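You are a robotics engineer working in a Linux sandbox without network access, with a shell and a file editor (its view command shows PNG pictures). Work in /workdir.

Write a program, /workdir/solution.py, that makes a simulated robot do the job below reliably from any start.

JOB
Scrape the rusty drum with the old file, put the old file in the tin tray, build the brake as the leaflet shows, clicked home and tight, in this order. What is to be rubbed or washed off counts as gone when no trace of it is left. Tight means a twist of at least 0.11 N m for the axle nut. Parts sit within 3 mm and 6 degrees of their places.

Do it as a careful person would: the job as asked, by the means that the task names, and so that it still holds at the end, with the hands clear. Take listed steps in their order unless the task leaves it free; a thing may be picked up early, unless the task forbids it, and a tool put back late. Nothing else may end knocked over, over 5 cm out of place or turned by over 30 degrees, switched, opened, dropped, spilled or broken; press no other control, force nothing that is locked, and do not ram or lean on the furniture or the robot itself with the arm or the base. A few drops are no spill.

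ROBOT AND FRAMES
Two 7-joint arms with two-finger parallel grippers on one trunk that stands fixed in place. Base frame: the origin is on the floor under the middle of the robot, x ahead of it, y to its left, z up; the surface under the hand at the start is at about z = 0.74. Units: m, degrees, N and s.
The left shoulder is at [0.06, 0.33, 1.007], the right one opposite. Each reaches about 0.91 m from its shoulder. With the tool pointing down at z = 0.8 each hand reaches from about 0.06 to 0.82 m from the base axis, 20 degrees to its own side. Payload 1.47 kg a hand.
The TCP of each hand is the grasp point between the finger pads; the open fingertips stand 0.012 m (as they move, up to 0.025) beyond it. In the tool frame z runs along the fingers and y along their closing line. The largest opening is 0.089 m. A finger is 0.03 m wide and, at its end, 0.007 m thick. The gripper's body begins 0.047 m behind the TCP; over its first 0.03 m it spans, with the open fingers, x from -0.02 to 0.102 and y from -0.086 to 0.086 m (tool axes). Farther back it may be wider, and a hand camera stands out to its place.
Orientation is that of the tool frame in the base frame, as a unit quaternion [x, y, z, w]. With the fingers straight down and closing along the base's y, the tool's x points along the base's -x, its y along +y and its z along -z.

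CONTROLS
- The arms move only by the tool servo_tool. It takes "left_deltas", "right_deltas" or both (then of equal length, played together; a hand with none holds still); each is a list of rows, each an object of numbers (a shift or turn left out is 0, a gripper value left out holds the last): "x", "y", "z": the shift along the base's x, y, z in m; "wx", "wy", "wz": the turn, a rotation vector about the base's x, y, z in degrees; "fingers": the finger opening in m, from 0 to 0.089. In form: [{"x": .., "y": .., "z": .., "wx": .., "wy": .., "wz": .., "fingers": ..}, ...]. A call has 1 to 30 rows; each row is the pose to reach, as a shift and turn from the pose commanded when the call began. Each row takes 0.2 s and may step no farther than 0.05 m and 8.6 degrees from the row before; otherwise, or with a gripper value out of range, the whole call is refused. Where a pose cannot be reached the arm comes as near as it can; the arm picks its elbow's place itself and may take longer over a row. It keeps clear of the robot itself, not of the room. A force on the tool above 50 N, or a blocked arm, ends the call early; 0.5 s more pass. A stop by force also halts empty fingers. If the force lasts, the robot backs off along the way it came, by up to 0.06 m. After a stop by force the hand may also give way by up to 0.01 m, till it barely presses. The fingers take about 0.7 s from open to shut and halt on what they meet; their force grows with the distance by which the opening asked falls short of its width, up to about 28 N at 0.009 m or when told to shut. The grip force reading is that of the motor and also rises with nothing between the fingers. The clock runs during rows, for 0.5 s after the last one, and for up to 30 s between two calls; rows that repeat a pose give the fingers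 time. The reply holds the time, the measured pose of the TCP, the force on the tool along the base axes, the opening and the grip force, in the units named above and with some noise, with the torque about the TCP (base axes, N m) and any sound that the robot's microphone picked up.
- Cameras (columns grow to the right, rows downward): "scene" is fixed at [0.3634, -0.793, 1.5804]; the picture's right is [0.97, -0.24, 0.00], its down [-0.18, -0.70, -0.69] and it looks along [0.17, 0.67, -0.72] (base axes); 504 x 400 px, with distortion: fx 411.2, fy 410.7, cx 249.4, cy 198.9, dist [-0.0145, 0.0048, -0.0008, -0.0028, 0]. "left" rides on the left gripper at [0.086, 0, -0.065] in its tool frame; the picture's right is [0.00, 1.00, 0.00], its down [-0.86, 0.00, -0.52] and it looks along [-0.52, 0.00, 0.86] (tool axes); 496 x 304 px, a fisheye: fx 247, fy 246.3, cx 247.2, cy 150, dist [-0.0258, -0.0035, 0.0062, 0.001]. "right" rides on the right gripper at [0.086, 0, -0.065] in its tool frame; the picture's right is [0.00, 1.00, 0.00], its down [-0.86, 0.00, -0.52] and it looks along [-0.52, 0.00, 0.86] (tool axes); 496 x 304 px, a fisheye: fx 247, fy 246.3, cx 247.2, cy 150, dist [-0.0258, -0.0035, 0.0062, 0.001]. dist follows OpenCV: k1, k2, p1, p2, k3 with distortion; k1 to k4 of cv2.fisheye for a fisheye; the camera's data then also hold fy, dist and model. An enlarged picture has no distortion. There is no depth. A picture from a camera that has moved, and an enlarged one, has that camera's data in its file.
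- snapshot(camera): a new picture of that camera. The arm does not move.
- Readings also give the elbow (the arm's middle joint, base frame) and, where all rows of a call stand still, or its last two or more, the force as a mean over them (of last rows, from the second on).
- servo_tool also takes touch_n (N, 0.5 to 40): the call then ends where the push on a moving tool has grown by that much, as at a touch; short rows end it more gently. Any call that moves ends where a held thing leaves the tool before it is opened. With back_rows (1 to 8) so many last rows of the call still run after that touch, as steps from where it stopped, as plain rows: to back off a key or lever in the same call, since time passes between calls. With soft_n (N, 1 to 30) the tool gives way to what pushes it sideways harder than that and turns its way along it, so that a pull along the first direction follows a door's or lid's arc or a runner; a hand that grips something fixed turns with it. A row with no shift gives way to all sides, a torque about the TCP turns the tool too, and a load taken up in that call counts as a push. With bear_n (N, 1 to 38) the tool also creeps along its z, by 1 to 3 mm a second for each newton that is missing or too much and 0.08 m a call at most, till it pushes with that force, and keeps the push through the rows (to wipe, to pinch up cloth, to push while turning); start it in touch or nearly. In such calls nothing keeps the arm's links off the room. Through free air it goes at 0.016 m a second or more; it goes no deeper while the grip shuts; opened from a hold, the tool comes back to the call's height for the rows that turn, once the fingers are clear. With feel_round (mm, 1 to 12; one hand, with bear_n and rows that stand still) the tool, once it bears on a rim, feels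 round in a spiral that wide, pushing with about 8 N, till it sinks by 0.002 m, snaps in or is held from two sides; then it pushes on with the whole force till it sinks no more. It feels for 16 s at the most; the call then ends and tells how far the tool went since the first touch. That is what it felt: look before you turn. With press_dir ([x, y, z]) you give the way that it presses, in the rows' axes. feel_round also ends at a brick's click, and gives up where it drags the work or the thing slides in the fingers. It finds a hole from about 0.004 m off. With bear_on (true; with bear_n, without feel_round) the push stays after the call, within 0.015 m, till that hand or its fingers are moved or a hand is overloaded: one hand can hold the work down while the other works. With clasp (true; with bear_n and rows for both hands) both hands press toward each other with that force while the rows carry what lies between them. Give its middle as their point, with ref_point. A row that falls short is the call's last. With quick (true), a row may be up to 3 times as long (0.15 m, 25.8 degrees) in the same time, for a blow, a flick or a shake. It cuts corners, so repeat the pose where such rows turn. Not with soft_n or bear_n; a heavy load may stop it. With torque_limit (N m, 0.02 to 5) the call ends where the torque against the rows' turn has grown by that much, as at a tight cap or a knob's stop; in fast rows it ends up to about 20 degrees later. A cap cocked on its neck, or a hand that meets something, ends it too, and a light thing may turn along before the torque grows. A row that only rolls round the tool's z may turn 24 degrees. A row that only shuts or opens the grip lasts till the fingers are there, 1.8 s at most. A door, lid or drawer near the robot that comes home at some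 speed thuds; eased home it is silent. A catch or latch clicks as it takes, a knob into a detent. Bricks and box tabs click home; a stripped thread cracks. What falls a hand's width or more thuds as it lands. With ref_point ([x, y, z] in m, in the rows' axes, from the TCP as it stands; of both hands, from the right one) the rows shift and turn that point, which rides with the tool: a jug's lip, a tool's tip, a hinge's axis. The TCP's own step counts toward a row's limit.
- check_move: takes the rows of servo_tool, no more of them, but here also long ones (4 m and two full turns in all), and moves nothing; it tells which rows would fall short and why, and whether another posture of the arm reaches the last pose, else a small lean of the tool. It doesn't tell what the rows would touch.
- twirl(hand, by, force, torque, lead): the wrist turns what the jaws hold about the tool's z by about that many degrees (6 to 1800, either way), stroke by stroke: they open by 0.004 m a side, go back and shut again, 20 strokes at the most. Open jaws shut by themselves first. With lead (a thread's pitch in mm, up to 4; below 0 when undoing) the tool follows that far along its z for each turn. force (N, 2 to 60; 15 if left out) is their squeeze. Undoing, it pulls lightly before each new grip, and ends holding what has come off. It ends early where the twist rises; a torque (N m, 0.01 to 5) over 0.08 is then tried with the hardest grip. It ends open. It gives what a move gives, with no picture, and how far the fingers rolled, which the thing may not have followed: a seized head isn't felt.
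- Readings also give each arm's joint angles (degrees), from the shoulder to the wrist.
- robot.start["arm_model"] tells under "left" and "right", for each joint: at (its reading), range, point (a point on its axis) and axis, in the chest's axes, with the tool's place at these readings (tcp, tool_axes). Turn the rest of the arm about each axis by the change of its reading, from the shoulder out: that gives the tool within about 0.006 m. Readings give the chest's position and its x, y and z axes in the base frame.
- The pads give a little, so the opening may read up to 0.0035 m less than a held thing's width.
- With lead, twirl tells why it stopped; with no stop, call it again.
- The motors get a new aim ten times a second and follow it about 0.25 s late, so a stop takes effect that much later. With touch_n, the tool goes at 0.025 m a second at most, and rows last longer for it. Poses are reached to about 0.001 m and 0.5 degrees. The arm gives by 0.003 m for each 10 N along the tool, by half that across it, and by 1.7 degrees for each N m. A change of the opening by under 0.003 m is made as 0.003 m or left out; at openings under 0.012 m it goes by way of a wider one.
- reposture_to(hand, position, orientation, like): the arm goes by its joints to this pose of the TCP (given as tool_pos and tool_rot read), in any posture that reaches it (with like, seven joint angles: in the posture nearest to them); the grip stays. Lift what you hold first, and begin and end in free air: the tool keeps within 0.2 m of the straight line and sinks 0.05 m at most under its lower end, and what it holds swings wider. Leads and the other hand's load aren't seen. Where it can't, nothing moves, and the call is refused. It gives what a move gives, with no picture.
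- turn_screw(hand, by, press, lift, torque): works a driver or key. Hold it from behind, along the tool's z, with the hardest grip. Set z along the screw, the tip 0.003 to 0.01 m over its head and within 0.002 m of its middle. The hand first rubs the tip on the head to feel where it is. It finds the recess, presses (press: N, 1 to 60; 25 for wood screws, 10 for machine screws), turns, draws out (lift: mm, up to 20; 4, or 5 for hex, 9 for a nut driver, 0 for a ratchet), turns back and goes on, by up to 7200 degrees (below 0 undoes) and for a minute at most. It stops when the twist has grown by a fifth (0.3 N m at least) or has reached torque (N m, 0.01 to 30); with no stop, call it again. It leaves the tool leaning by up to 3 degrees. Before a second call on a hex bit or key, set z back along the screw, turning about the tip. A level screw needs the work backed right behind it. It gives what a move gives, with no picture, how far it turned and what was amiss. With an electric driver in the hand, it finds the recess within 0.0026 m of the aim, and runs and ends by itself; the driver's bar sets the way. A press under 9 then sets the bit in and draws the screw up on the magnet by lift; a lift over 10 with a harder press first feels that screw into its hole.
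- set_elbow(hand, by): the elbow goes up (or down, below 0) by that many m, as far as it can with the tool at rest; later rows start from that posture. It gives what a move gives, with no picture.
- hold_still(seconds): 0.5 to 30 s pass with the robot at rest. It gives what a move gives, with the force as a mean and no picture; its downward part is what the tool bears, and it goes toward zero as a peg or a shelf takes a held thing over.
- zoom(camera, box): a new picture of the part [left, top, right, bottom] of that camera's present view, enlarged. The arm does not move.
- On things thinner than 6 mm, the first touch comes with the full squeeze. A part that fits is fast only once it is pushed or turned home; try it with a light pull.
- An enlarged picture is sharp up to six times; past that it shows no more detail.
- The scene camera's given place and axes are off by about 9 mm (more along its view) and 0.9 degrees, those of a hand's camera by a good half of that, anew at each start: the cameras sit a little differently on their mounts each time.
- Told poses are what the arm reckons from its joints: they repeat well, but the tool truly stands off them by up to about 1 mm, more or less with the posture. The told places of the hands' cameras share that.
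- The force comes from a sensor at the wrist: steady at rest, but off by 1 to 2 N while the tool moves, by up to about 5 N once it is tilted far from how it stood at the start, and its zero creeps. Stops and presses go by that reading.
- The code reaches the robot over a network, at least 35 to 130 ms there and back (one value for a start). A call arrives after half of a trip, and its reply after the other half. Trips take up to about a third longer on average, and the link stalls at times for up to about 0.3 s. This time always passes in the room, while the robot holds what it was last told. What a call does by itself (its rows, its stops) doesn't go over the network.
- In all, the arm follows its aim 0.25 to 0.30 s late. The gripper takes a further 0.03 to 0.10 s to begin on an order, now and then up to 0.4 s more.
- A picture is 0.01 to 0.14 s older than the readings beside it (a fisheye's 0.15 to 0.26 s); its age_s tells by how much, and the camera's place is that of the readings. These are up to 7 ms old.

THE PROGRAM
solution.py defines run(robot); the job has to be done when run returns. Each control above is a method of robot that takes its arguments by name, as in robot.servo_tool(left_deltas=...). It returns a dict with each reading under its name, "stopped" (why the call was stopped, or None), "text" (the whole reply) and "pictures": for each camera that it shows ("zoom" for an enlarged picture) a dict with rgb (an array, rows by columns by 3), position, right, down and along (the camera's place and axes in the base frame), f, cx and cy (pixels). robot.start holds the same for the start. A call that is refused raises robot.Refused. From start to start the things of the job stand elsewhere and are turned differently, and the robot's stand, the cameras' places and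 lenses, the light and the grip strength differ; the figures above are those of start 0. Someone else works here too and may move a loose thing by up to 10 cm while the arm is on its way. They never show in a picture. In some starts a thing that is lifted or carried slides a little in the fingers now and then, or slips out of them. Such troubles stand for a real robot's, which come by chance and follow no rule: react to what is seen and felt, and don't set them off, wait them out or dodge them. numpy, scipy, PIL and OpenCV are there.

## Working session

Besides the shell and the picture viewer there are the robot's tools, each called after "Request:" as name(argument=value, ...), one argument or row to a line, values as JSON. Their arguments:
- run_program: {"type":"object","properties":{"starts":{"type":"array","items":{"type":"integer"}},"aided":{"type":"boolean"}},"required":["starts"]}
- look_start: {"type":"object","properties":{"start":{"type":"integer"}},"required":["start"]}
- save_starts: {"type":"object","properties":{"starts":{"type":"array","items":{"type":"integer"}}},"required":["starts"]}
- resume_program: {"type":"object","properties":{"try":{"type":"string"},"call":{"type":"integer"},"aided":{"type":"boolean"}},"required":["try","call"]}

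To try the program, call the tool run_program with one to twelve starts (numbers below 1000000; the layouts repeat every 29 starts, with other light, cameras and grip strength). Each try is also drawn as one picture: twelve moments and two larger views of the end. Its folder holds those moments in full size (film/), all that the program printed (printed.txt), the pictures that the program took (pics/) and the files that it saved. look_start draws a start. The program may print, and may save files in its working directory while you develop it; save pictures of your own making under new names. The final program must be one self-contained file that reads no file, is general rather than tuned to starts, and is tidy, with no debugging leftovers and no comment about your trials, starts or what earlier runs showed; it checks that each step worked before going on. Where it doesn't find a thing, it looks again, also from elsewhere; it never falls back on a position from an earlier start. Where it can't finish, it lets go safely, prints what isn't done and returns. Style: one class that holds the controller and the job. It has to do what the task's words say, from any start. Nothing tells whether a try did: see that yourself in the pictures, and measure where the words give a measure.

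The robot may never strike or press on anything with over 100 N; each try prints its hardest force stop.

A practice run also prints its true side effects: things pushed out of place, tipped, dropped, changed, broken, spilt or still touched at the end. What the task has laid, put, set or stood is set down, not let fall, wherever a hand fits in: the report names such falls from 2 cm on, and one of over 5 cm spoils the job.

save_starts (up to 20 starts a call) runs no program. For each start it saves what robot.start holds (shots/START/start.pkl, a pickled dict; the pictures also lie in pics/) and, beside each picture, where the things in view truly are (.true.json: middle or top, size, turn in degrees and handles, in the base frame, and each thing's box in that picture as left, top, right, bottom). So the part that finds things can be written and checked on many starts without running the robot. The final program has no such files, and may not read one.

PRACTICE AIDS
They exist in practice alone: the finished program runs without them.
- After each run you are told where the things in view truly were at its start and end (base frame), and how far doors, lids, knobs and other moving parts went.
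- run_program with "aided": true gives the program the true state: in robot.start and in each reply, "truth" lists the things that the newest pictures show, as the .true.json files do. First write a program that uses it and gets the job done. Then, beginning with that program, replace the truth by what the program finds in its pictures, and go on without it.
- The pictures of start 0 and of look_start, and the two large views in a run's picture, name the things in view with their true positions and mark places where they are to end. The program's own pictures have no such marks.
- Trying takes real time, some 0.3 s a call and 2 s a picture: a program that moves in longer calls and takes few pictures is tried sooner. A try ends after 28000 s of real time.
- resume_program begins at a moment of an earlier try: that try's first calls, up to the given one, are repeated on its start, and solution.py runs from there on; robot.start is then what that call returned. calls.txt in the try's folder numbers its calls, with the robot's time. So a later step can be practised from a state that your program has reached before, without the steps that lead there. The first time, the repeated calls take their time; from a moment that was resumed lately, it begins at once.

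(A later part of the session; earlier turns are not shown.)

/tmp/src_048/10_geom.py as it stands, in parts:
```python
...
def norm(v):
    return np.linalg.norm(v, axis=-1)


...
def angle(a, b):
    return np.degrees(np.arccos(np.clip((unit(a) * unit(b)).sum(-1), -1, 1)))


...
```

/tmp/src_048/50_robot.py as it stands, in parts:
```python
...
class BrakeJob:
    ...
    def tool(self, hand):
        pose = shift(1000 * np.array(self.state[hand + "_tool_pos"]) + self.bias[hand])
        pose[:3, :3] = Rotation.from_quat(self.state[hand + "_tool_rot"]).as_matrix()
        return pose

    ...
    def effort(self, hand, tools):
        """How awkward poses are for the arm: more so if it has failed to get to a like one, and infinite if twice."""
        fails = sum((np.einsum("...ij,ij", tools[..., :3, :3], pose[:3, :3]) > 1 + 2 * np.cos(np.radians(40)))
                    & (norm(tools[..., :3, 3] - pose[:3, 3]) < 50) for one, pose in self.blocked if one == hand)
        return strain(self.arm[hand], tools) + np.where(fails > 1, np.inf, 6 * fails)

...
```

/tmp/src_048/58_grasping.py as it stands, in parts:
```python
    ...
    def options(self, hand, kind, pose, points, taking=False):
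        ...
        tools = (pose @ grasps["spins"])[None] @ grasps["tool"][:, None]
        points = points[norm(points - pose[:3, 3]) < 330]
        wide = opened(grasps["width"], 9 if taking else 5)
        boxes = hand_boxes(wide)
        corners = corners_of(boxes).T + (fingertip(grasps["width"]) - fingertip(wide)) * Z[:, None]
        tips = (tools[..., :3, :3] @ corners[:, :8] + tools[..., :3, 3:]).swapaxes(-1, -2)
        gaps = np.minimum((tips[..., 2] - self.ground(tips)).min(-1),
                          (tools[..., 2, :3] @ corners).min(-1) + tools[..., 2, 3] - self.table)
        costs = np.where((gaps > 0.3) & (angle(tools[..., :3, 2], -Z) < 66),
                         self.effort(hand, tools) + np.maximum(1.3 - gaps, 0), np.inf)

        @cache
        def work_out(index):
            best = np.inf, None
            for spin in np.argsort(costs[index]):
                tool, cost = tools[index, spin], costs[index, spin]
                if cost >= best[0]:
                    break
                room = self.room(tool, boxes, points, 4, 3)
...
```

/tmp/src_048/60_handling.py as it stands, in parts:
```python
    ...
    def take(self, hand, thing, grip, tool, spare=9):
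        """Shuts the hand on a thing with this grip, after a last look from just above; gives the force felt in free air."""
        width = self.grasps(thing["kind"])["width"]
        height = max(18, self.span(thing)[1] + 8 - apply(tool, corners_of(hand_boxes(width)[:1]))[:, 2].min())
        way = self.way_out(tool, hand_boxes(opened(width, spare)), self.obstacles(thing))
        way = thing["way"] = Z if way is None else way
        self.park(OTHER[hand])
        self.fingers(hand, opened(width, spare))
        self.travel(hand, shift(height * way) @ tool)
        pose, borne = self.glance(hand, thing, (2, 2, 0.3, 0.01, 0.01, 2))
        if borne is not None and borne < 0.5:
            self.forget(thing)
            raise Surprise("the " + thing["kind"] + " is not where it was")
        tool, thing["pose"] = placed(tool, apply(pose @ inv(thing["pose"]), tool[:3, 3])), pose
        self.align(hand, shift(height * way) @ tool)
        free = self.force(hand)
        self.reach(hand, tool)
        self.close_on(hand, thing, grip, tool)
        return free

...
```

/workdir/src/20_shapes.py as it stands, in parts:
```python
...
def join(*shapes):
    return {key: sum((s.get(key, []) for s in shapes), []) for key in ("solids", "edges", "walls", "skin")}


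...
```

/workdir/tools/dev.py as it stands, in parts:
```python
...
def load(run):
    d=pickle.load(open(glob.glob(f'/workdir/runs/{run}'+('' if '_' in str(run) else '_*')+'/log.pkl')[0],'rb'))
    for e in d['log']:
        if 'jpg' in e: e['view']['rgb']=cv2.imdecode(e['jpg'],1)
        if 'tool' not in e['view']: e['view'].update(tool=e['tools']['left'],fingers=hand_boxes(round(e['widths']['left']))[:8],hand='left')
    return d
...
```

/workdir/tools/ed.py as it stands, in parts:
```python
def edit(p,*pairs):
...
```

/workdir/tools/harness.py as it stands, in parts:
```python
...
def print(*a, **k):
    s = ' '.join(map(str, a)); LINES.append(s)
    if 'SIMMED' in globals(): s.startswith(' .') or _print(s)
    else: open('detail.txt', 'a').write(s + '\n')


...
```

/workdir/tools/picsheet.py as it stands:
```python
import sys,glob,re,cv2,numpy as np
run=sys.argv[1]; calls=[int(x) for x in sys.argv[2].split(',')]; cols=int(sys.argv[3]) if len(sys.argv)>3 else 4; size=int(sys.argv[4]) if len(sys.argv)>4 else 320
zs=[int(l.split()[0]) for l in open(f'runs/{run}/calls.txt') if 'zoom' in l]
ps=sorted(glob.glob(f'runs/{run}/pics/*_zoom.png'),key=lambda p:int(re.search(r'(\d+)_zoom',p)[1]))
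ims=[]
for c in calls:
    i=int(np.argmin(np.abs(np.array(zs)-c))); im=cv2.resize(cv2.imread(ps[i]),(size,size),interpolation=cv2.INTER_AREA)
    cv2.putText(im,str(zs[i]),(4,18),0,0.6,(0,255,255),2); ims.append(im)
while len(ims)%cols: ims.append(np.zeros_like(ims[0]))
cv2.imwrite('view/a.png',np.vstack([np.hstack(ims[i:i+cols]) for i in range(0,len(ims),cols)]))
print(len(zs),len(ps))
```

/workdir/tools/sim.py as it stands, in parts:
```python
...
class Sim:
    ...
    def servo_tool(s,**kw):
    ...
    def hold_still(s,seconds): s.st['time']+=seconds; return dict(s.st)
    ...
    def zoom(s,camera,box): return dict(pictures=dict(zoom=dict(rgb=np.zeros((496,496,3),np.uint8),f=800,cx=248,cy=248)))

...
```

```bash
cd /workdir && cat > /tmp/w2.py <<'E'
import pickle,glob,numpy as np,collections
L=pickle.load(open('runs/049_start88/log.pkl','rb'))['log']
for i in (271,286,371): print(i,np.degrees(np.arcsin(L[i]['view']['tool'][2,1])).round(1))
c=collections.defaultdict(list)
for f in sorted(glob.glob('runs/04[4-9]_start*/log.pkl')):
    for e in pickle.load(open(f,'rb'))['log']:
        if e['tag'].startswith(('glance','held')): c[e['tag']].append(abs(np.degrees(np.arcsin(e['view']['tool'][2,1]))))
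for k,v in sorted(c.items()): v=np.array(v); print(k,len(v),'n>6:',(v>6).sum(),'n>15',(v>15).sum(),'max %.0f'%v.max())
E
python3 /tmp/w2.py; sed -n 140,240p src/40_hand.py
```

```text
271 24.4
286 -24.4
371 0.3
glance bearing 103 n>6: 0 n>15 0 max 1
glance cap 45 n>6: 2 n>15 2 max 24
glance coil 125 n>6: 1 n>15 0 max 10
glance cylinder 118 n>6: 0 n>15 0 max 1
glance drum 518 n>6: 48 n>15 37 max 73
glance file 26 n>6: 0 n>15 0 max 0
glance nut 79 n>6: 24 n>15 23 max 28
glance retainer 138 n>6: 2 n>15 0 max 10
glance shoe 145 n>6: 0 n>15 0 max 1
glance spacer 47 n>6: 0 n>15 0 max 1
glance spring 129 n>6: 7 n>15 0 max 8
glance tray 19 n>6: 0 n>15 0 max 0
held bearing 53 n>6: 0 n>15 0 max 0
held cap 53 n>6: 0 n>15 0 max 0
held coil 111 n>6: 0 n>15 0 max 5
held cylinder 95 n>6: 0 n>15 0 max 0
held file 331 n>6: 0 n>15 0 max 1
held nut 53 n>6: 0 n>15 0 max 0
held retainer 82 n>6: 0 n>15 0 max 0
held shoe 145 n>6: 0 n>15 0 max 0
held spacer 30 n>6: 0 n>15 0 max 0
held spring 168 n>6: 70 n>15 70 max 48
    return halts(arm, begin, (begin + end) / 2) + halts(arm, (begin + end) / 2, end)


def between(a, b, step=45, swing=8):
    """Poses on the straight way from a to b, the last being b."""
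    way, spin = b[:3, 3] - a[:3, 3], twist(a, b)
    count = max(1, int(np.ceil(max(norm(way) / step, norm(spin) / swing))))
    return [placed(turn(spin * k) @ a, a[:3, 3] + way * k) for k in np.arange(1, count + 1) / count]


def lifted(pose, height):
    return shift(height * Z) @ pose


# ---------------------------------------------------------------- grasps

LONG, ROUND = ("shoe", "spring", "file"), ("bearing", "spacer", "coil", "retainer", "cap")


def symmetries(kind):
    """The turns that make no difference to a part; a retainer looks the same upside down, but does not snap so."""
    step = dict(nut=60, cylinder=180, spring=180, shoe=360, file=360).get(kind, 15)
    flips = (0,) if kind in (*SNAPS, "nut") else (0, 180)
    return np.array([turn(flip * X, 15 * Z * (kind == "shoe")) @ turn(spin * Z)
                     for flip in flips for spin in range(0, 360, step)])


def pinches(kind):
    """Where a part can be pinched: frame (y along the closing line), width, pad contact (x, z) and its worth."""
    down = downward(0)

    def upright(low, high):
        return grid([0], spaced(low, high, 0.7))

    if kind == "shoe":
        rim = [(turn(a * Z) @ shift(85.4, 0, 23.5) @ downward(side), 7.3,
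                grid(1.49 * np.sign(side) * (spaced(-61, 61, 1.3) - a), spaced(-6, 6, 1)))
               for a in (-56, -52, -45, -30, -15, 0, 15, 30, 45, 52, 56) for side in (90, -90)]
        return rim + [(turn(a * Z) @ frame(X, side, (68, 0, 15)), 3.6, grid(spaced(-40, 40, 2), spaced(-11, 11, 1)))
                      for a in (-20, 0, 20) for side in (Y, -Y)]
    if kind == "spring":
        return [(turn(a * Y) @ shift(0, y, 0) @ downward(90), 9.6, grid(spaced(-35, 35, 2) - y, (-1, 0, 1)))
                for a in np.arange(0, 360, 7.5) for y in (0, -20, 20, -30, 30) + (-10, 10) * int(a == 0)]
    if kind == "file":
        return [(turn(roll * X) @ shift(x, 0, 0) @ downward(side), width,
                 grid(spaced(*ends, 2) - x, (-1.5, 0, 1.5)) * [np.cos(np.radians(side)), 1])
                for places, rolls, width, ends in (((12, 27, 42, 60), [0], 20, (-5, 125)),
                                                   ((-67, -90), (0, 45, 90, 135), 24, (-118, -51)))
                for x, roll, side in grid(places, rolls, (0, 180))]
    if kind == "cylinder":
        return [(down, 54, grid(spaced(-2.5, 2.5, 1), spaced(-2.5, 2.5, 1)))]
    width, contact = dict(bearing=(40, upright(-5, 5)), spacer=(24, upright(-20, 20)), coil=(13.3, upright(-6.5, 6.5)),
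                          retainer=(16, upright(-4, 4)), cap=(51.5, upright(-14, 18)),
                          nut=(19, grid(spaced(-5, 5, 1), spaced(-6, 3.4, 0.7))))[kind]
    flange = [(turn(a * Z) @ down, 25.4, upright(3.6, 6)) for a in (0, 30)]
    return [(down, width, contact)] + flange * (kind == "nut")


def make_grasps(kind, shape):
    """Tool poses in the part's axes that hold it well, with their costs, and its width in the fingers."""
    tools, costs, widths = [], [], []
    reach, slack = dict(spacer=20, cap=18).get(kind, 6), dict(shoe=5).get(kind, 1.6)
    for base, width, contact in pinches(kind):
        tip = fingertip(width)
        contact = np.c_[contact[:, 0], 0 * contact[:, 0], contact[:, 1]]
        pitches = np.arange(-180, 180, 10) if kind in (*SNAPS, "nut") else \
            np.arange(-50, 51, 10) if kind in LONG else np.arange(-90, 91, 10)
        offsets = (0, -5, 5, -10, 10) if kind not in LONG else (0,)
        depths = spaced(-reach / 2, reach + 4, reach / 4)
        if kind == "spring":
            pitches, depths = (0, -8, 8, -16, 16, -24, 24, -36, 36, -50, 50), (1.6, 2.8, 3.8, 8, 16)
        for pitch, aside, depth in grid(pitches, offsets, depths):
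            if kind == "spring":
                depth = (depth - 15 * np.sin(np.radians(abs(pitch)))) / np.cos(np.radians(pitch))
            tool = turn(pitch * Y) @ shift(aside, 0, depth - tip)
            x, _, z = apply(inv(tool), contact).T
            under = (np.abs(x) < 14.3) & (z < tip - 0.7) & (z > tip - 40)
            share = under.mean() * max(1, np.ptp(contact[:, 0]) / 30)
            if share < (0.2 if kind == "spring" else 0.33) or depth > reach + 4:
                continue
            part = apply(inv(base @ tool), shape["skin"])
            if min(box_distance(hand_boxes(width + spare), part - deeper * Z, 1)
                   for spare, deeper in ((slack, 0), (9, 1.5))) < 0.1:
                continue
            tools.append(base @ tool)
            widths.append(width)
            off_centre = norm(base[:2, 3] - shape["skin"][:, :2].mean(0))
            costs.append(-np.log(min(share, 1)) + (aside / 14) ** 2 + 1 / (2 + tip - z[under].mean())
                         + (off_centre / 45) ** 2)
    tools, widths = np.array(tools), np.array(widths)
    final = dict(nut=(tools[:, 2, 2] < -0.9999) & (norm(tools[:, :2, 3]) < 0.1) & (widths == widths.min()),
                 spring=np.abs(tools[:, 2, 1]) < 0.01).get(kind, widths > 0)
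    return dict(tool=tools, cost=np.array(costs), spins=symmetries(kind), final=final,
                width=widths.max(), least=widths.min())


def opened(width, spare=9):
    """An opening that leaves a part of this width free."""
    return min(max(width + spare, 13), WIDE)
```

```bash
cd /workdir && python3 - <<'E'
exec(open('/workdir/tools/ed.py').read())
edit('src/60_handling.py',
('''        way = thing["way"] = Z if way is None else way
''','''        way = Z if way is None else way
        way = way - way @ tool[:3, 1] * tool[:3, 1]
        way = thing["way"] = way / way[2]
'''))
edit('src/58_grasping.py',
('''        costs = np.where((gaps > 0.3) & (angle(tools[..., :3, 2], -Z) < 66),
                         self.effort(hand, tools) + np.maximum(1.3 - gaps, 0), np.inf)
''','''        costs = self.effort(hand, tools) + np.maximum(1.3 - gaps, 0) + (grasps["width"] * tools[..., 2, 1] / 16) ** 2
        costs[(gaps <= 0.3) | (angle(tools[..., :3, 2], -Z) >= 66)] = np.inf
'''))
E
cat > solution.py <<'E'
import numpy as np
def show(r,tag):
    print(tag,'|'.join(l for l in r['text'].split('\n') if l.startswith(('right_tool','right_contact','right_wrist','right_grip','stopped','heard','right hand')) or 'reach' in l or 'leant' in l)[:520])
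def run(robot):
    show(robot.start,'start')
    show(robot.hold_still(seconds=0.5),'rest')
    robot.snapshot(camera='scene'); robot.zoom(camera='scene',box=[120,200,320,400]); robot.snapshot(camera='right')
    show(robot.servo_tool(right_deltas=[dict(z=-0.004*k) for k in range(1,5)],touch_n=15),'down')
    robot.snapshot(camera='right')
E
```

```text
(no output)
```

Request:
resume_program(
  try="048_start88",
  call=497,
)

```text
start 88: the program ran to its end; ended at 948 s after 6 calls; force stops 0; side effects: db file is still touched; picture: runs/050_start88/film.png
truly, at the start (base frame, m): old file middle [0.397, 0.05, 0.752], turned -84.0 degrees; rusty drum middle [0.701, -0.163, 0.776], turned 14.0 degrees; tray top [0.458, -0.284, 0.744], turned -110.0 degrees; new brake shoe middle [0.519, 0.182, 0.755], turned 82.0 degrees; hold-down spring middle [0.41, 0.524, 0.747], turned 24.0 degrees; wheel bearing middle [0.837, 0.438, 0.746], turned 131.0 degrees; new brake shoe middle [0.753, 0.195, 0.755], turned 2.0 degrees; wheel bearing middle [0.573, 0.439, 0.758], turned -156.0 degrees; bearing spacer middle [0.724, 0.412, 0.772], turned 139.0 degrees; wheel cylinder middle [0.687, 0.3, 0.753], turned 21.0 degrees; return spring middle [0.546, 0.382, 0.757], turned 180.0 degrees; spring retainer middle [0.459, 0.39, 0.756], turned 99.0 degrees; return spring middle [0.37, 0.352, 0.745], turned -31.0 degrees; spring retainer middle [0.359, 0.453, 0.744], turned 177.0 degrees; axle nut middle [0.812, 0.32, 0.746], turned -47.0 degrees; grease cap middle [0.643, 0.588, 0.758], turned -93.0 degrees
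truly, at the end (base frame, m): old file middle [0.456, -0.291, 0.755], turned 70.0 degrees; rusty drum middle [0.663, -0.201, 0.776], turned 44.0 degrees; tray top [0.458, -0.284, 0.744], turned -110.0 degrees; new brake shoe middle [0.519, 0.182, 0.755], turned 82.0 degrees; hold-down spring middle [0.41, 0.524, 0.747], turned 24.0 degrees; wheel bearing middle [0.837, 0.438, 0.746], turned 131.0 degrees; new brake shoe middle [0.753, 0.195, 0.755], turned 2.0 degrees; wheel bearing middle [0.573, 0.439, 0.758], turned -156.0 degrees; bearing spacer middle [0.724, 0.412, 0.772], turned 139.0 degrees; wheel cylinder middle [0.687, 0.3, 0.753], turned 21.0 degrees; return spring middle [0.546, 0.382, 0.757], turned 180.0 degrees; spring retainer middle [0.459, 0.39, 0.756], turned 99.0 degrees; return spring middle [0.37, 0.352, 0.745], turned -31.0 degrees; spring retainer middle [0.359, 0.453, 0.744], turned 177.0 degrees; axle nut middle [0.812, 0.32, 0.746], turned -47.0 degrees; grease cap middle [0.643, 0.588, 0.758], turned -93.0 degrees
start right_tool_pos: [0.4314, -0.3595, 0.7747]|right_tool_rot: [0.733, 0.518, 0.361, -0.253]|right_contact_force: [2.7, 1.9, 2.3]|right_wrist_torque: [-0.38, 0.35, 0.27]|right_grip_width: 0.0239|right_gripper_force: 27.9|stopped in row 1 (right hand): the force on the tool changed by as much as was asked; the commanded pose now lies on the row's line, as far along as the tool got
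rest right_tool_pos: [0.4315, -0.3595, 0.7747]|right_tool_rot: [0.733, 0.518, 0.361, -0.253]|right_contact_force: [2.8, 2.0, 2.0]|right_wrist_torque: [-0.34, 0.35, 0.28]|right_grip_width: 0.0239|right_gripper_force: 28.8
down right_tool_pos: [0.4316, -0.3597, 0.7747]|right_tool_rot: [0.734, 0.516, 0.362, -0.251]|right_contact_force: [3.1, 2.4, 1.8]|right_wrist_torque: [-0.4, 0.33, 0.24]|right_grip_width: 0.0239|right_gripper_force: 27.7|stopped in row 3 (right hand): the force on the tool changed by as much as was asked; the commanded pose now lies on the row's line, as far along as the tool got
```

```bash
cd /workdir && awk '$1>=1425 && $1<=1466 {printf "%s:%s:%s ", $1,$2,substr($4,1,3)}' runs/048_start99/calls.txt; python3 tools/picsheet.py 048_start99 1445,1450,1464,1485 4 320
cat > solution.py <<'E'
import numpy as np
def show(r,tag):
    print(tag,np.round(1000*np.array(r['left_tool_pos']),1),r['left_contact_force'],r['left_wrist_torque'],'|'.join(l[:90] for l in r['text'].split('\n') if l.startswith(('stopped','heard','left hand')) or 'reach' in l or 'leant' in l)); return r
def run(robot):
    s=show(robot.start,'start'); print(s['left_tool_rot'],s['left_grip_width'],s['right_tool_pos'])
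    p=np.array(s['left_tool_pos']); d=(np.array([.06,.33,0])-p)*[1,1,0]; d=0.23*d/np.linalg.norm(d)-[0,0,1]; d/=np.linalg.norm(d)
    for f in (8,20,30): show(robot.servo_tool(left_deltas=[{'x':0}]*8,bear_n=f,press_dir=d.tolist()),'press %d'%f)
    show(robot.servo_tool(left_deltas=[dict(zip('xyz',(d*k/1000).tolist())) for k in range(1,7)],touch_n=10),'more')
    r=show(robot.hold_still(seconds=0.5),'rest')
    for k in range(6):
        if r['left_contact_force'][2]>46: break
        r=show(robot.servo_tool(left_deltas=[dict(zip('xyz',(d*0.0008).tolist()))]*3),'step')
    show(robot.servo_tool(left_deltas=[dict(zip('xyz',(-d*0.01*k).tolist())) for k in (1,2,3)]),'up')
E
```

```text
1425:2411.6:ser 1426:2412.6:ser 1427:2446.5:twi 1428:2447.3:ser 1429:2448.3:ser 1430:2449.3:hol 1431:2449.4:zoo 1432:2454.5:rep 1433:2455.4:ser 1434:2457.7:rep 1435:2458.7:ser 1436:2459.7:hol 1437:2459.7:zoo 1438:2460.7:ser 1439:2461.7:ser 1440:2462.7:ser 1441:2465.1:ser 1442:2466.6:ser 1443:2468.4:ser 1444:2470.1:ser 1445:2472.4:rep 1446:2474.2:ser 1447:2475.2:hol 1448:2475.2:zoo 1449:2476.3:hol 1450:2476.3:zoo 1451:2477.4:ser 1452:2478.4:ser 1453:2479.3:ser 1454:2480.4:hol 1455:2482.6:ser 1456:2484.8:ser 1457:2487.0:ser 1458:2488.2:ser 1459:2489.4:ser 1460:2490.6:ser 1461:2491.6:ser 1462:2492.7:ser 1463:2493.8:hol 1464:2493.8:zoo 1465:2495.1:ser 1466:2496.1:ser 222 222
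```

View /workdir/view/a.png

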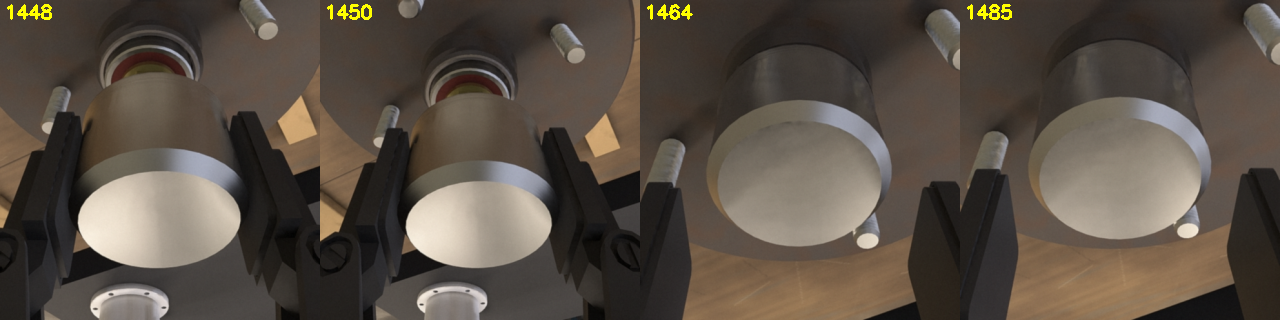

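Request:
resume_program(
  try="048_start99",
  call=1470,
)

```text
start 99: the program ran to its end; ended at 2518 s after 12 calls; force stops 0; side effects: db cap is still touched; picture: runs/051_start99/film.png
truly, at the start (base frame, m): old file middle [0.315, 0.045, 0.752], turned -85.0 degrees; rusty drum middle [0.554, -0.203, 0.776], turned 11.0 degrees; tray top [0.348, -0.262, 0.744], turned -95.0 degrees; new brake shoe middle [0.39, 0.22, 0.755], turned -179.0 degrees; hold-down spring middle [0.422, 0.414, 0.759], turned 55.0 degrees; wheel bearing middle [0.728, 0.314, 0.746], turned 92.0 degrees; new brake shoe middle [0.659, 0.08, 0.755], turned 176.0 degrees; hold-down spring middle [0.503, 0.448, 0.759], turned 83.0 degrees; wheel bearing middle [0.619, 0.593, 0.746], turned 67.0 degrees; bearing spacer middle [0.549, 0.381, 0.772], turned 156.0 degrees; wheel cylinder middle [0.49, 0.577, 0.751], turned -164.0 degrees; return spring middle [0.341, 0.371, 0.757], turned 51.0 degrees; spring retainer middle [0.476, 0.224, 0.744], turned -145.0 degrees; return spring middle [0.439, 0.505, 0.757], turned -103.0 degrees; spring retainer middle [0.266, 0.308, 0.744], turned 166.0 degrees; axle nut middle [0.26, 0.389, 0.746], turned 113.0 degrees
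truly, at the end (base frame, m): old file middle [0.348, -0.268, 0.756], turned 84.0 degrees; rusty drum middle [0.513, 0.039, 0.839], turned -46.0 degrees; tray top [0.348, -0.263, 0.744], turned -95.0 degrees; new brake shoe middle [0.513, 0.097, 0.815], turned 91.0 degrees; wheel bearing middle [0.513, 0.04, 0.87], turned 60.0 degrees; new brake shoe middle [0.513, -0.018, 0.815], turned -90.0 degrees; wheel bearing middle [0.513, 0.04, 0.818], turned -50.0 degrees; bearing spacer middle [0.513, 0.04, 0.844], turned -55.0 degrees; wheel cylinder middle [0.579, 0.04, 0.814], turned 91.0 degrees; return spring middle [0.473, 0.04, 0.817], turned 90.0 degrees; return spring middle [0.553, 0.04, 0.817], turned 90.0 degrees; spring retainer middle [0.513, -0.029, 0.835], turned 128.0 degrees; axle nut middle [0.513, 0.04, 0.882], turned 90.0 degrees; grease cap middle [0.513, 0.04, 0.884], turned 115.0 degrees; leaflet middle [0.849, -0.064, 0.873], turned -101.0 degrees; tin tray middle [0.348, -0.263, 0.75], turned -95.0 degrees
start [513.1  39.9 926. ] [-0.9, 1.5, 1.5] [-0.18, -0.11, -0.03] stopped in row 2 (left hand): the force on the tool changed by as much as was asked; the c
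[0.959, -0.283, 0.001, -0.001] 0.0 [0.3391, -0.4796, 1.0677]
press 8 [513.   40.  925.8] [-2.3, 2.1, 8.5] [-0.14, -0.02, -0.03] 
press 20 [512.8  40.  925.7] [-3.3, 3.3, 21.0] [-0.02, 0.11, -0.04] 
press 30 [512.7  40.1 925.6] [-4.1, 4.5, 32.9] [0.1, 0.28, -0.06] 
more [512.7  40.1 925.5] [-5.8, 5.3, 40.0] [0.17, 0.4, -0.05] 
rest [512.7  40.1 925.5] [-5.8, 5.4, 39.9] [0.16, 0.41, -0.05] 
step [512.7  40.1 925.5] [-6.3, 5.7, 41.5] [0.18, 0.45, -0.05] 
step [512.7  40.1 925.5] [-7.0, 6.2, 43.1] [0.19, 0.46, -0.05] 
step [512.6  40.1 925.5] [-6.0, 5.2, 43.8] [0.19, 0.49, -0.04] 
step [512.6  40.1 925.5] [-6.1, 5.1, 43.8] [0.21, 0.47, -0.04] 
step [512.6  40.1 925.5] [-6.6, 5.5, 45.3] [0.23, 0.51, -0.04] 
step [512.6  40.1 925.5] [-7.2, 6.0, 47.0] [0.24, 0.55, -0.04] 
up [513.   39.9 925.9] [-1.4, 1.8, 7.1] [-0.15, -0.05, -0.03]
```

```bash
cd /workdir && cat > solution.py <<'E'
import numpy as np
def run(robot):
    st={'r':robot.start}
    def truth():
        r=robot.snapshot(camera='scene')
        print('  truth',[(t['name'][-5:],t.get('centre',t.get('middle')),{k:v for k,v in t.items() if 'tilt' in k or 'axis' in k}) for t in r.get('truth',[]) if t['name'] in ('grease cap','rusty drum','axle nut')])
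    def go(tag,rows,**k):
        r=st['r']=robot.servo_tool(left_deltas=rows,**k)
        print(tag,np.round(1000*np.array(r['left_tool_pos']),1),r['left_contact_force'],r['left_grip_width'],'|'.join(l[:40] for l in r['text'].split('\n') if l.startswith(('stopped','heard','left hand'))))
    def to(tag,p,**k):
        d=np.array(p)/1000-st['r']['left_tool_pos']; n=int(np.linalg.norm(d)/0.01)+1
        go(tag,[dict(zip('xyz',(d*i/n).tolist())) for i in list(range(1,n+1))+[n]],**k)
    truth()
    to('up',(513,40,940)); go('open',[dict(fingers=0.061)]); to('down',(513,40,894)); go('shut',[dict(fingers=0)])
    for k in range(8):
        go('pull',[dict(z=0.001)]*3)
    truth()
    to('up',(513,40,915)); to('down',(513,40,888),touch_n=3)
    p=np.array(st['r']['left_tool_pos']); d=(np.array([.06,.33,0])-p)*[1,1,0]; d=0.23*d/np.linalg.norm(d)-[0,0,1]; d/=np.linalg.norm(d)
    go('press 14',[{'x':0}]*8,bear_n=14,press_dir=d.tolist()); go('ease',[dict(zip('xyz',(-d*0.004).tolist()))]*3)
    go('open',[dict(fingers=0.061)]); to('up',(513,40,940)); go('shut',[dict(fingers=0)]); to('touch',(513,40,922),touch_n=3)
    for f in (20,30): go('press %d'%f,[{'x':0}]*8,bear_n=f,press_dir=d.tolist())
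    truth()
    go('up',[dict(zip('xyz',(-d*0.01*k).tolist())) for k in (1,2,3)])
E
```

```text
(no output)
```

Request:
resume_program(
  try="048_start99",
  call=1470,
  aided=true,
)

```text
start 99: the program ran to its end; ended at 2535 s after 26 calls; force stops 0; side effects: none; picture: runs/052_start99/film.png
truly, at the start (base frame, m): old file middle [0.315, 0.045, 0.752], turned -85.0 degrees; rusty drum middle [0.554, -0.203, 0.776], turned 11.0 degrees; tray top [0.348, -0.262, 0.744], turned -95.0 degrees; new brake shoe middle [0.39, 0.22, 0.755], turned -179.0 degrees; hold-down spring middle [0.422, 0.414, 0.759], turned 55.0 degrees; wheel bearing middle [0.728, 0.314, 0.746], turned 92.0 degrees; new brake shoe middle [0.659, 0.08, 0.755], turned 176.0 degrees; hold-down spring middle [0.503, 0.448, 0.759], turned 83.0 degrees; wheel bearing middle [0.619, 0.593, 0.746], turned 67.0 degrees; bearing spacer middle [0.549, 0.381, 0.772], turned 156.0 degrees; wheel cylinder middle [0.49, 0.577, 0.751], turned -164.0 degrees; return spring middle [0.341, 0.371, 0.757], turned 51.0 degrees; spring retainer middle [0.476, 0.224, 0.744], turned -145.0 degrees; return spring middle [0.439, 0.505, 0.757], turned -103.0 degrees; spring retainer middle [0.266, 0.308, 0.744], turned 166.0 degrees; axle nut middle [0.26, 0.389, 0.746], turned 113.0 degrees
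truly, at the end (base frame, m): old file middle [0.348, -0.268, 0.756], turned 84.0 degrees; rusty drum middle [0.513, 0.039, 0.839], turned -46.0 degrees; tray top [0.348, -0.263, 0.744], turned -95.0 degrees; grease cap middle [0.513, 0.04, 0.882], turned 115.0 degrees; leaflet middle [0.849, -0.064, 0.873], turned -101.0 degrees; tin tray middle [0.348, -0.263, 0.75], turned -95.0 degrees
  truth [(' drum', [0.513, 0.039, 0.839], {'tilt': 180}), ('e cap', [0.513, 0.04, 0.884], {'tilt': 0})]
up [513.   39.7 940. ] [-0.6, 1.4, 0.7] 0.0 
open [513.   39.7 939.9] [-0.6, 1.4, 0.7] 0.0612 
down [512.8  39.7 894. ] [-0.6, 1.2, 0.7] 0.0612 
shut [513.2  40.2 894.4] [-0.6, 1.5, 0.7] 0.0511 
pull [513.2  40.2 894.4] [-0.1, 1.0, 0.6] 0.0511 
pull [513.2  40.2 894.4] [0.1, 0.7, -2.2] 0.0511 
pull [513.2  40.2 894.4] [0.1, 0.6, -5.1] 0.0511 
pull [513.2  40.2 894.4] [0.3, 0.5, -8.2] 0.0511 
pull [513.2  40.2 894.4] [0.6, 0.0, -11.1] 0.0511 
pull [513.2  40.2 894.4] [1.4, -0.5, -12.8] 0.0511 
pull [513.2  40.2 894.4] [2.2, -1.1, -14.5] 0.0511 
pull [513.2  40.2 894.5] [2.9, -1.6, -16.0] 0.0511 
  truth [(' drum', [0.513, 0.039, 0.839], {'tilt': 180}), ('e cap', [0.513, 0.04, 0.884], {'tilt': 0})]
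up [513.3  39.9 923.2] [-0.6, 1.4, 0.2] 0.0511 heard: pop
down [512.9  39.9 894.2] [-0.6, 1.3, 1.4] 0.0511 stopped in row 5 (left hand): the force 
press 14 [513.1  39.7 893.8] [-3.2, 3.7, 15.3] 0.0511 
ease [513.1  39.9 894.1] [-1.4, 1.5, 9.5] 0.0511 
open [512.9  40.  894.2] [-0.6, 1.4, 0.7] 0.0612 
up [511.7  41.1 934.3] [-0.6, 1.3, 0.7] 0.0612 
shut [511.7  41.1 934.2] [-0.7, 1.4, 0.6] 0.0 
touch [512.7  40.  925.9] [-0.6, 1.0, 1.5] 0.0 stopped in row 3 (left hand): the force 
press 20 [512.7  40.2 924.4] [-3.8, 3.6, 22.4] 0.0 heard: snap
press 30 [512.5  40.3 924.4] [-3.6, 4.0, 31.4] 0.0 
  truth [(' drum', [0.513, 0.039, 0.839], {'tilt': 180}), ('e cap', [0.513, 0.04, 0.882], {'tilt': 0})]
up [513.2  39.8 931.1] [-0.6, 1.5, 0.3] 0.0
```

```bash
cd /workdir; python3 - <<'E'
import glob,re
for f in sorted(glob.glob('runs/04[4-9]_start*/detail.txt')):
    L=open(f).read().split('\n'); cp=''
    for i,l in enumerate(L):
        if 'CHECKPOINT' in l: cp=l.split()[2]
        if 'heard' in l and ('snap' in l or 'pop' in l or 'click' in l):
            nxt=L[i+1]; 
            if 'bear_n' not in nxt or 'pop' in l or l.count('snap')>1: print(f[5:17],cp,l.strip()[:60],'|',nxt[:130])
            elif 'cap' in cp: print(f[5:17],cp,nxt[:130])
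E
```

```text
045_start0/d 18cap  .#1960 t3212 servo r [612.  -59.8 924.3] F [-0.1 -2.5 30.7] M [-4 62  1] w0.0 g22 n8 {'bear_n': 30}
045_start1/d 18cap  .#1404 t2493 servo l [611.8  39.7 923.4] F [-2.5  3.3 31.5] M [-6 41  1] w0.0 g22 n8 {'bear_n': 30}
045_start12/ 18cap  .#1251 t2252 servo l [513.   39.8 924.8] F [-2.4 -0.7 21.8] M [40 12  3] w0.0 g22 n8 {'bear_n': 20}
045_start13/ 18cap  .#1514 t2602 servo r [613.1 -60.1 923.7] F [ 0.8  1.2 19.5] M [-40  43   2] w0.0 g22 n8 {'bear_n': 20}
045_start17/ 18cap  .#1194 t2098 servo l [513.2  41.2 924.3] F [-2.7  1.3 21. ] M [19 16  0] w0.0 g22 n8 {'bear_n': 20}
045_start19/ 18cap  .#1279 t2228 servo r [ 562.6 -110.5  925. ] F [-5.6 -1.4 31.3] M [-28  20  -1] w0.0 g22 n8 {'bear_n': 30}
045_start2/d 18cap  .#1270 t2270 servo l [561.7 -59.6 924.4] F [-1.7 -0.6 20.4] M [18 -4  1] w0.0 g22 n8 {'bear_n': 20}
045_start7/d 18cap  .#1692 t2993 servo l [562.5  39.5 925.1] F [ 0.7 -0.3 20.8] M [40 59 -5] w0.0 g22 n8 {'bear_n': 20}
046_start32/ 18cap  .#1251 t2254 servo r [612.4 -59.7 923.9] F [-3.7 -1.1 32.3] M [-21  27   0] w0.0 g22 n8 {'bear_n': 30}
046_start34/ 18cap  .#1350 t2348 servo r [ 617.5 -108.9  891.2] F [-3.5 -4.  14.6] M [35 24  0] w51.2 g28 n8 {'bear_n': 14}
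046_start38/ 18cap  .#1429 t2521 servo l [661.9  89.9 924.3] F [-0.7  0.9 20.3] M [-1  9  4] w0.0 g22 n8 {'bear_n': 20}
046_start40/ 18cap  .#1398 t2467 servo l [612.5  38.3 925.4] F [-0.9  0.6 21.3] M [ 6 14 -1] w0.0 g22 n8 {'bear_n': 20}
046_start43/ 18cap  .#1560 t2750 servo l [563.1  -9.1 892.3] F [-2.4  2.9 14.5] M [-18   4  -6] w51.2 g28 n8 {'bear_n': 14}
046_start45/ 18cap  .#1250 t2333 servo r [ 613.4 -110.7  924.9] F [-2.  -1.1 20. ] M [ 3 20 -3] w0.0 g22 n8 {'bear_n': 20}
047_start62/ 18cap  .#1186 t2247 servo l [512.6 -59.6 924.3] F [-0.5 -0.2 20.6] M [23 22  3] w0.0 g22 n8 {'bear_n': 20}
047_start66/ 18cap  .#1439 t2475 servo l [611.9 -59.7 891.5] F [-2.4  1.1 12.9] M [ 6 -1  4] w51.9 g28 n8 {'bear_n': 14}
047_start67/ 18cap  .#1451 t2486 servo l [655.6  94.5 893.3] F [ 0.7 -0.5 13.1] M [-7 28  0] w51.7 g28 n8 {'bear_n': 14}
047_start68/ 18cap  .#1343 t2444 servo l [ 562.4 -108.   891.2] F [-0.9  2.3 14.1] M [-7 24  1] w52.0 g28 n8 {'bear_n': 14}
047_start69/ 18cap  .#1223 t2216 servo l [613.1  39.7 924.3] F [ 0.6  0.5 20. ] M [13 30 -3] w0.0 g22 n8 {'bear_n': 20}
047_start73/ 18cap  .#1356 t2372 servo l [512.3 -60.5 924.6] F [-0.9  2.  20.9] M [ 6 16  1] w0.0 g22 n8 {'bear_n': 20}
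049_start88/ 12retainer #976 servo: heard: snap |  .#976 t1628 servo l [612.6 -29.3 857.2] F [ 6.5 -4.5 -5.3] M [-7  0  5] w14.9 g28 n2 {'touch_n': 3}
049_start99/ 18cap  .#1368 t2377 servo l [512.   40.1 924.5] F [-3.6  3.3 21.8] M [ 3 17 -3] w0.0 g23 n8 {'bear_n': 20}
```

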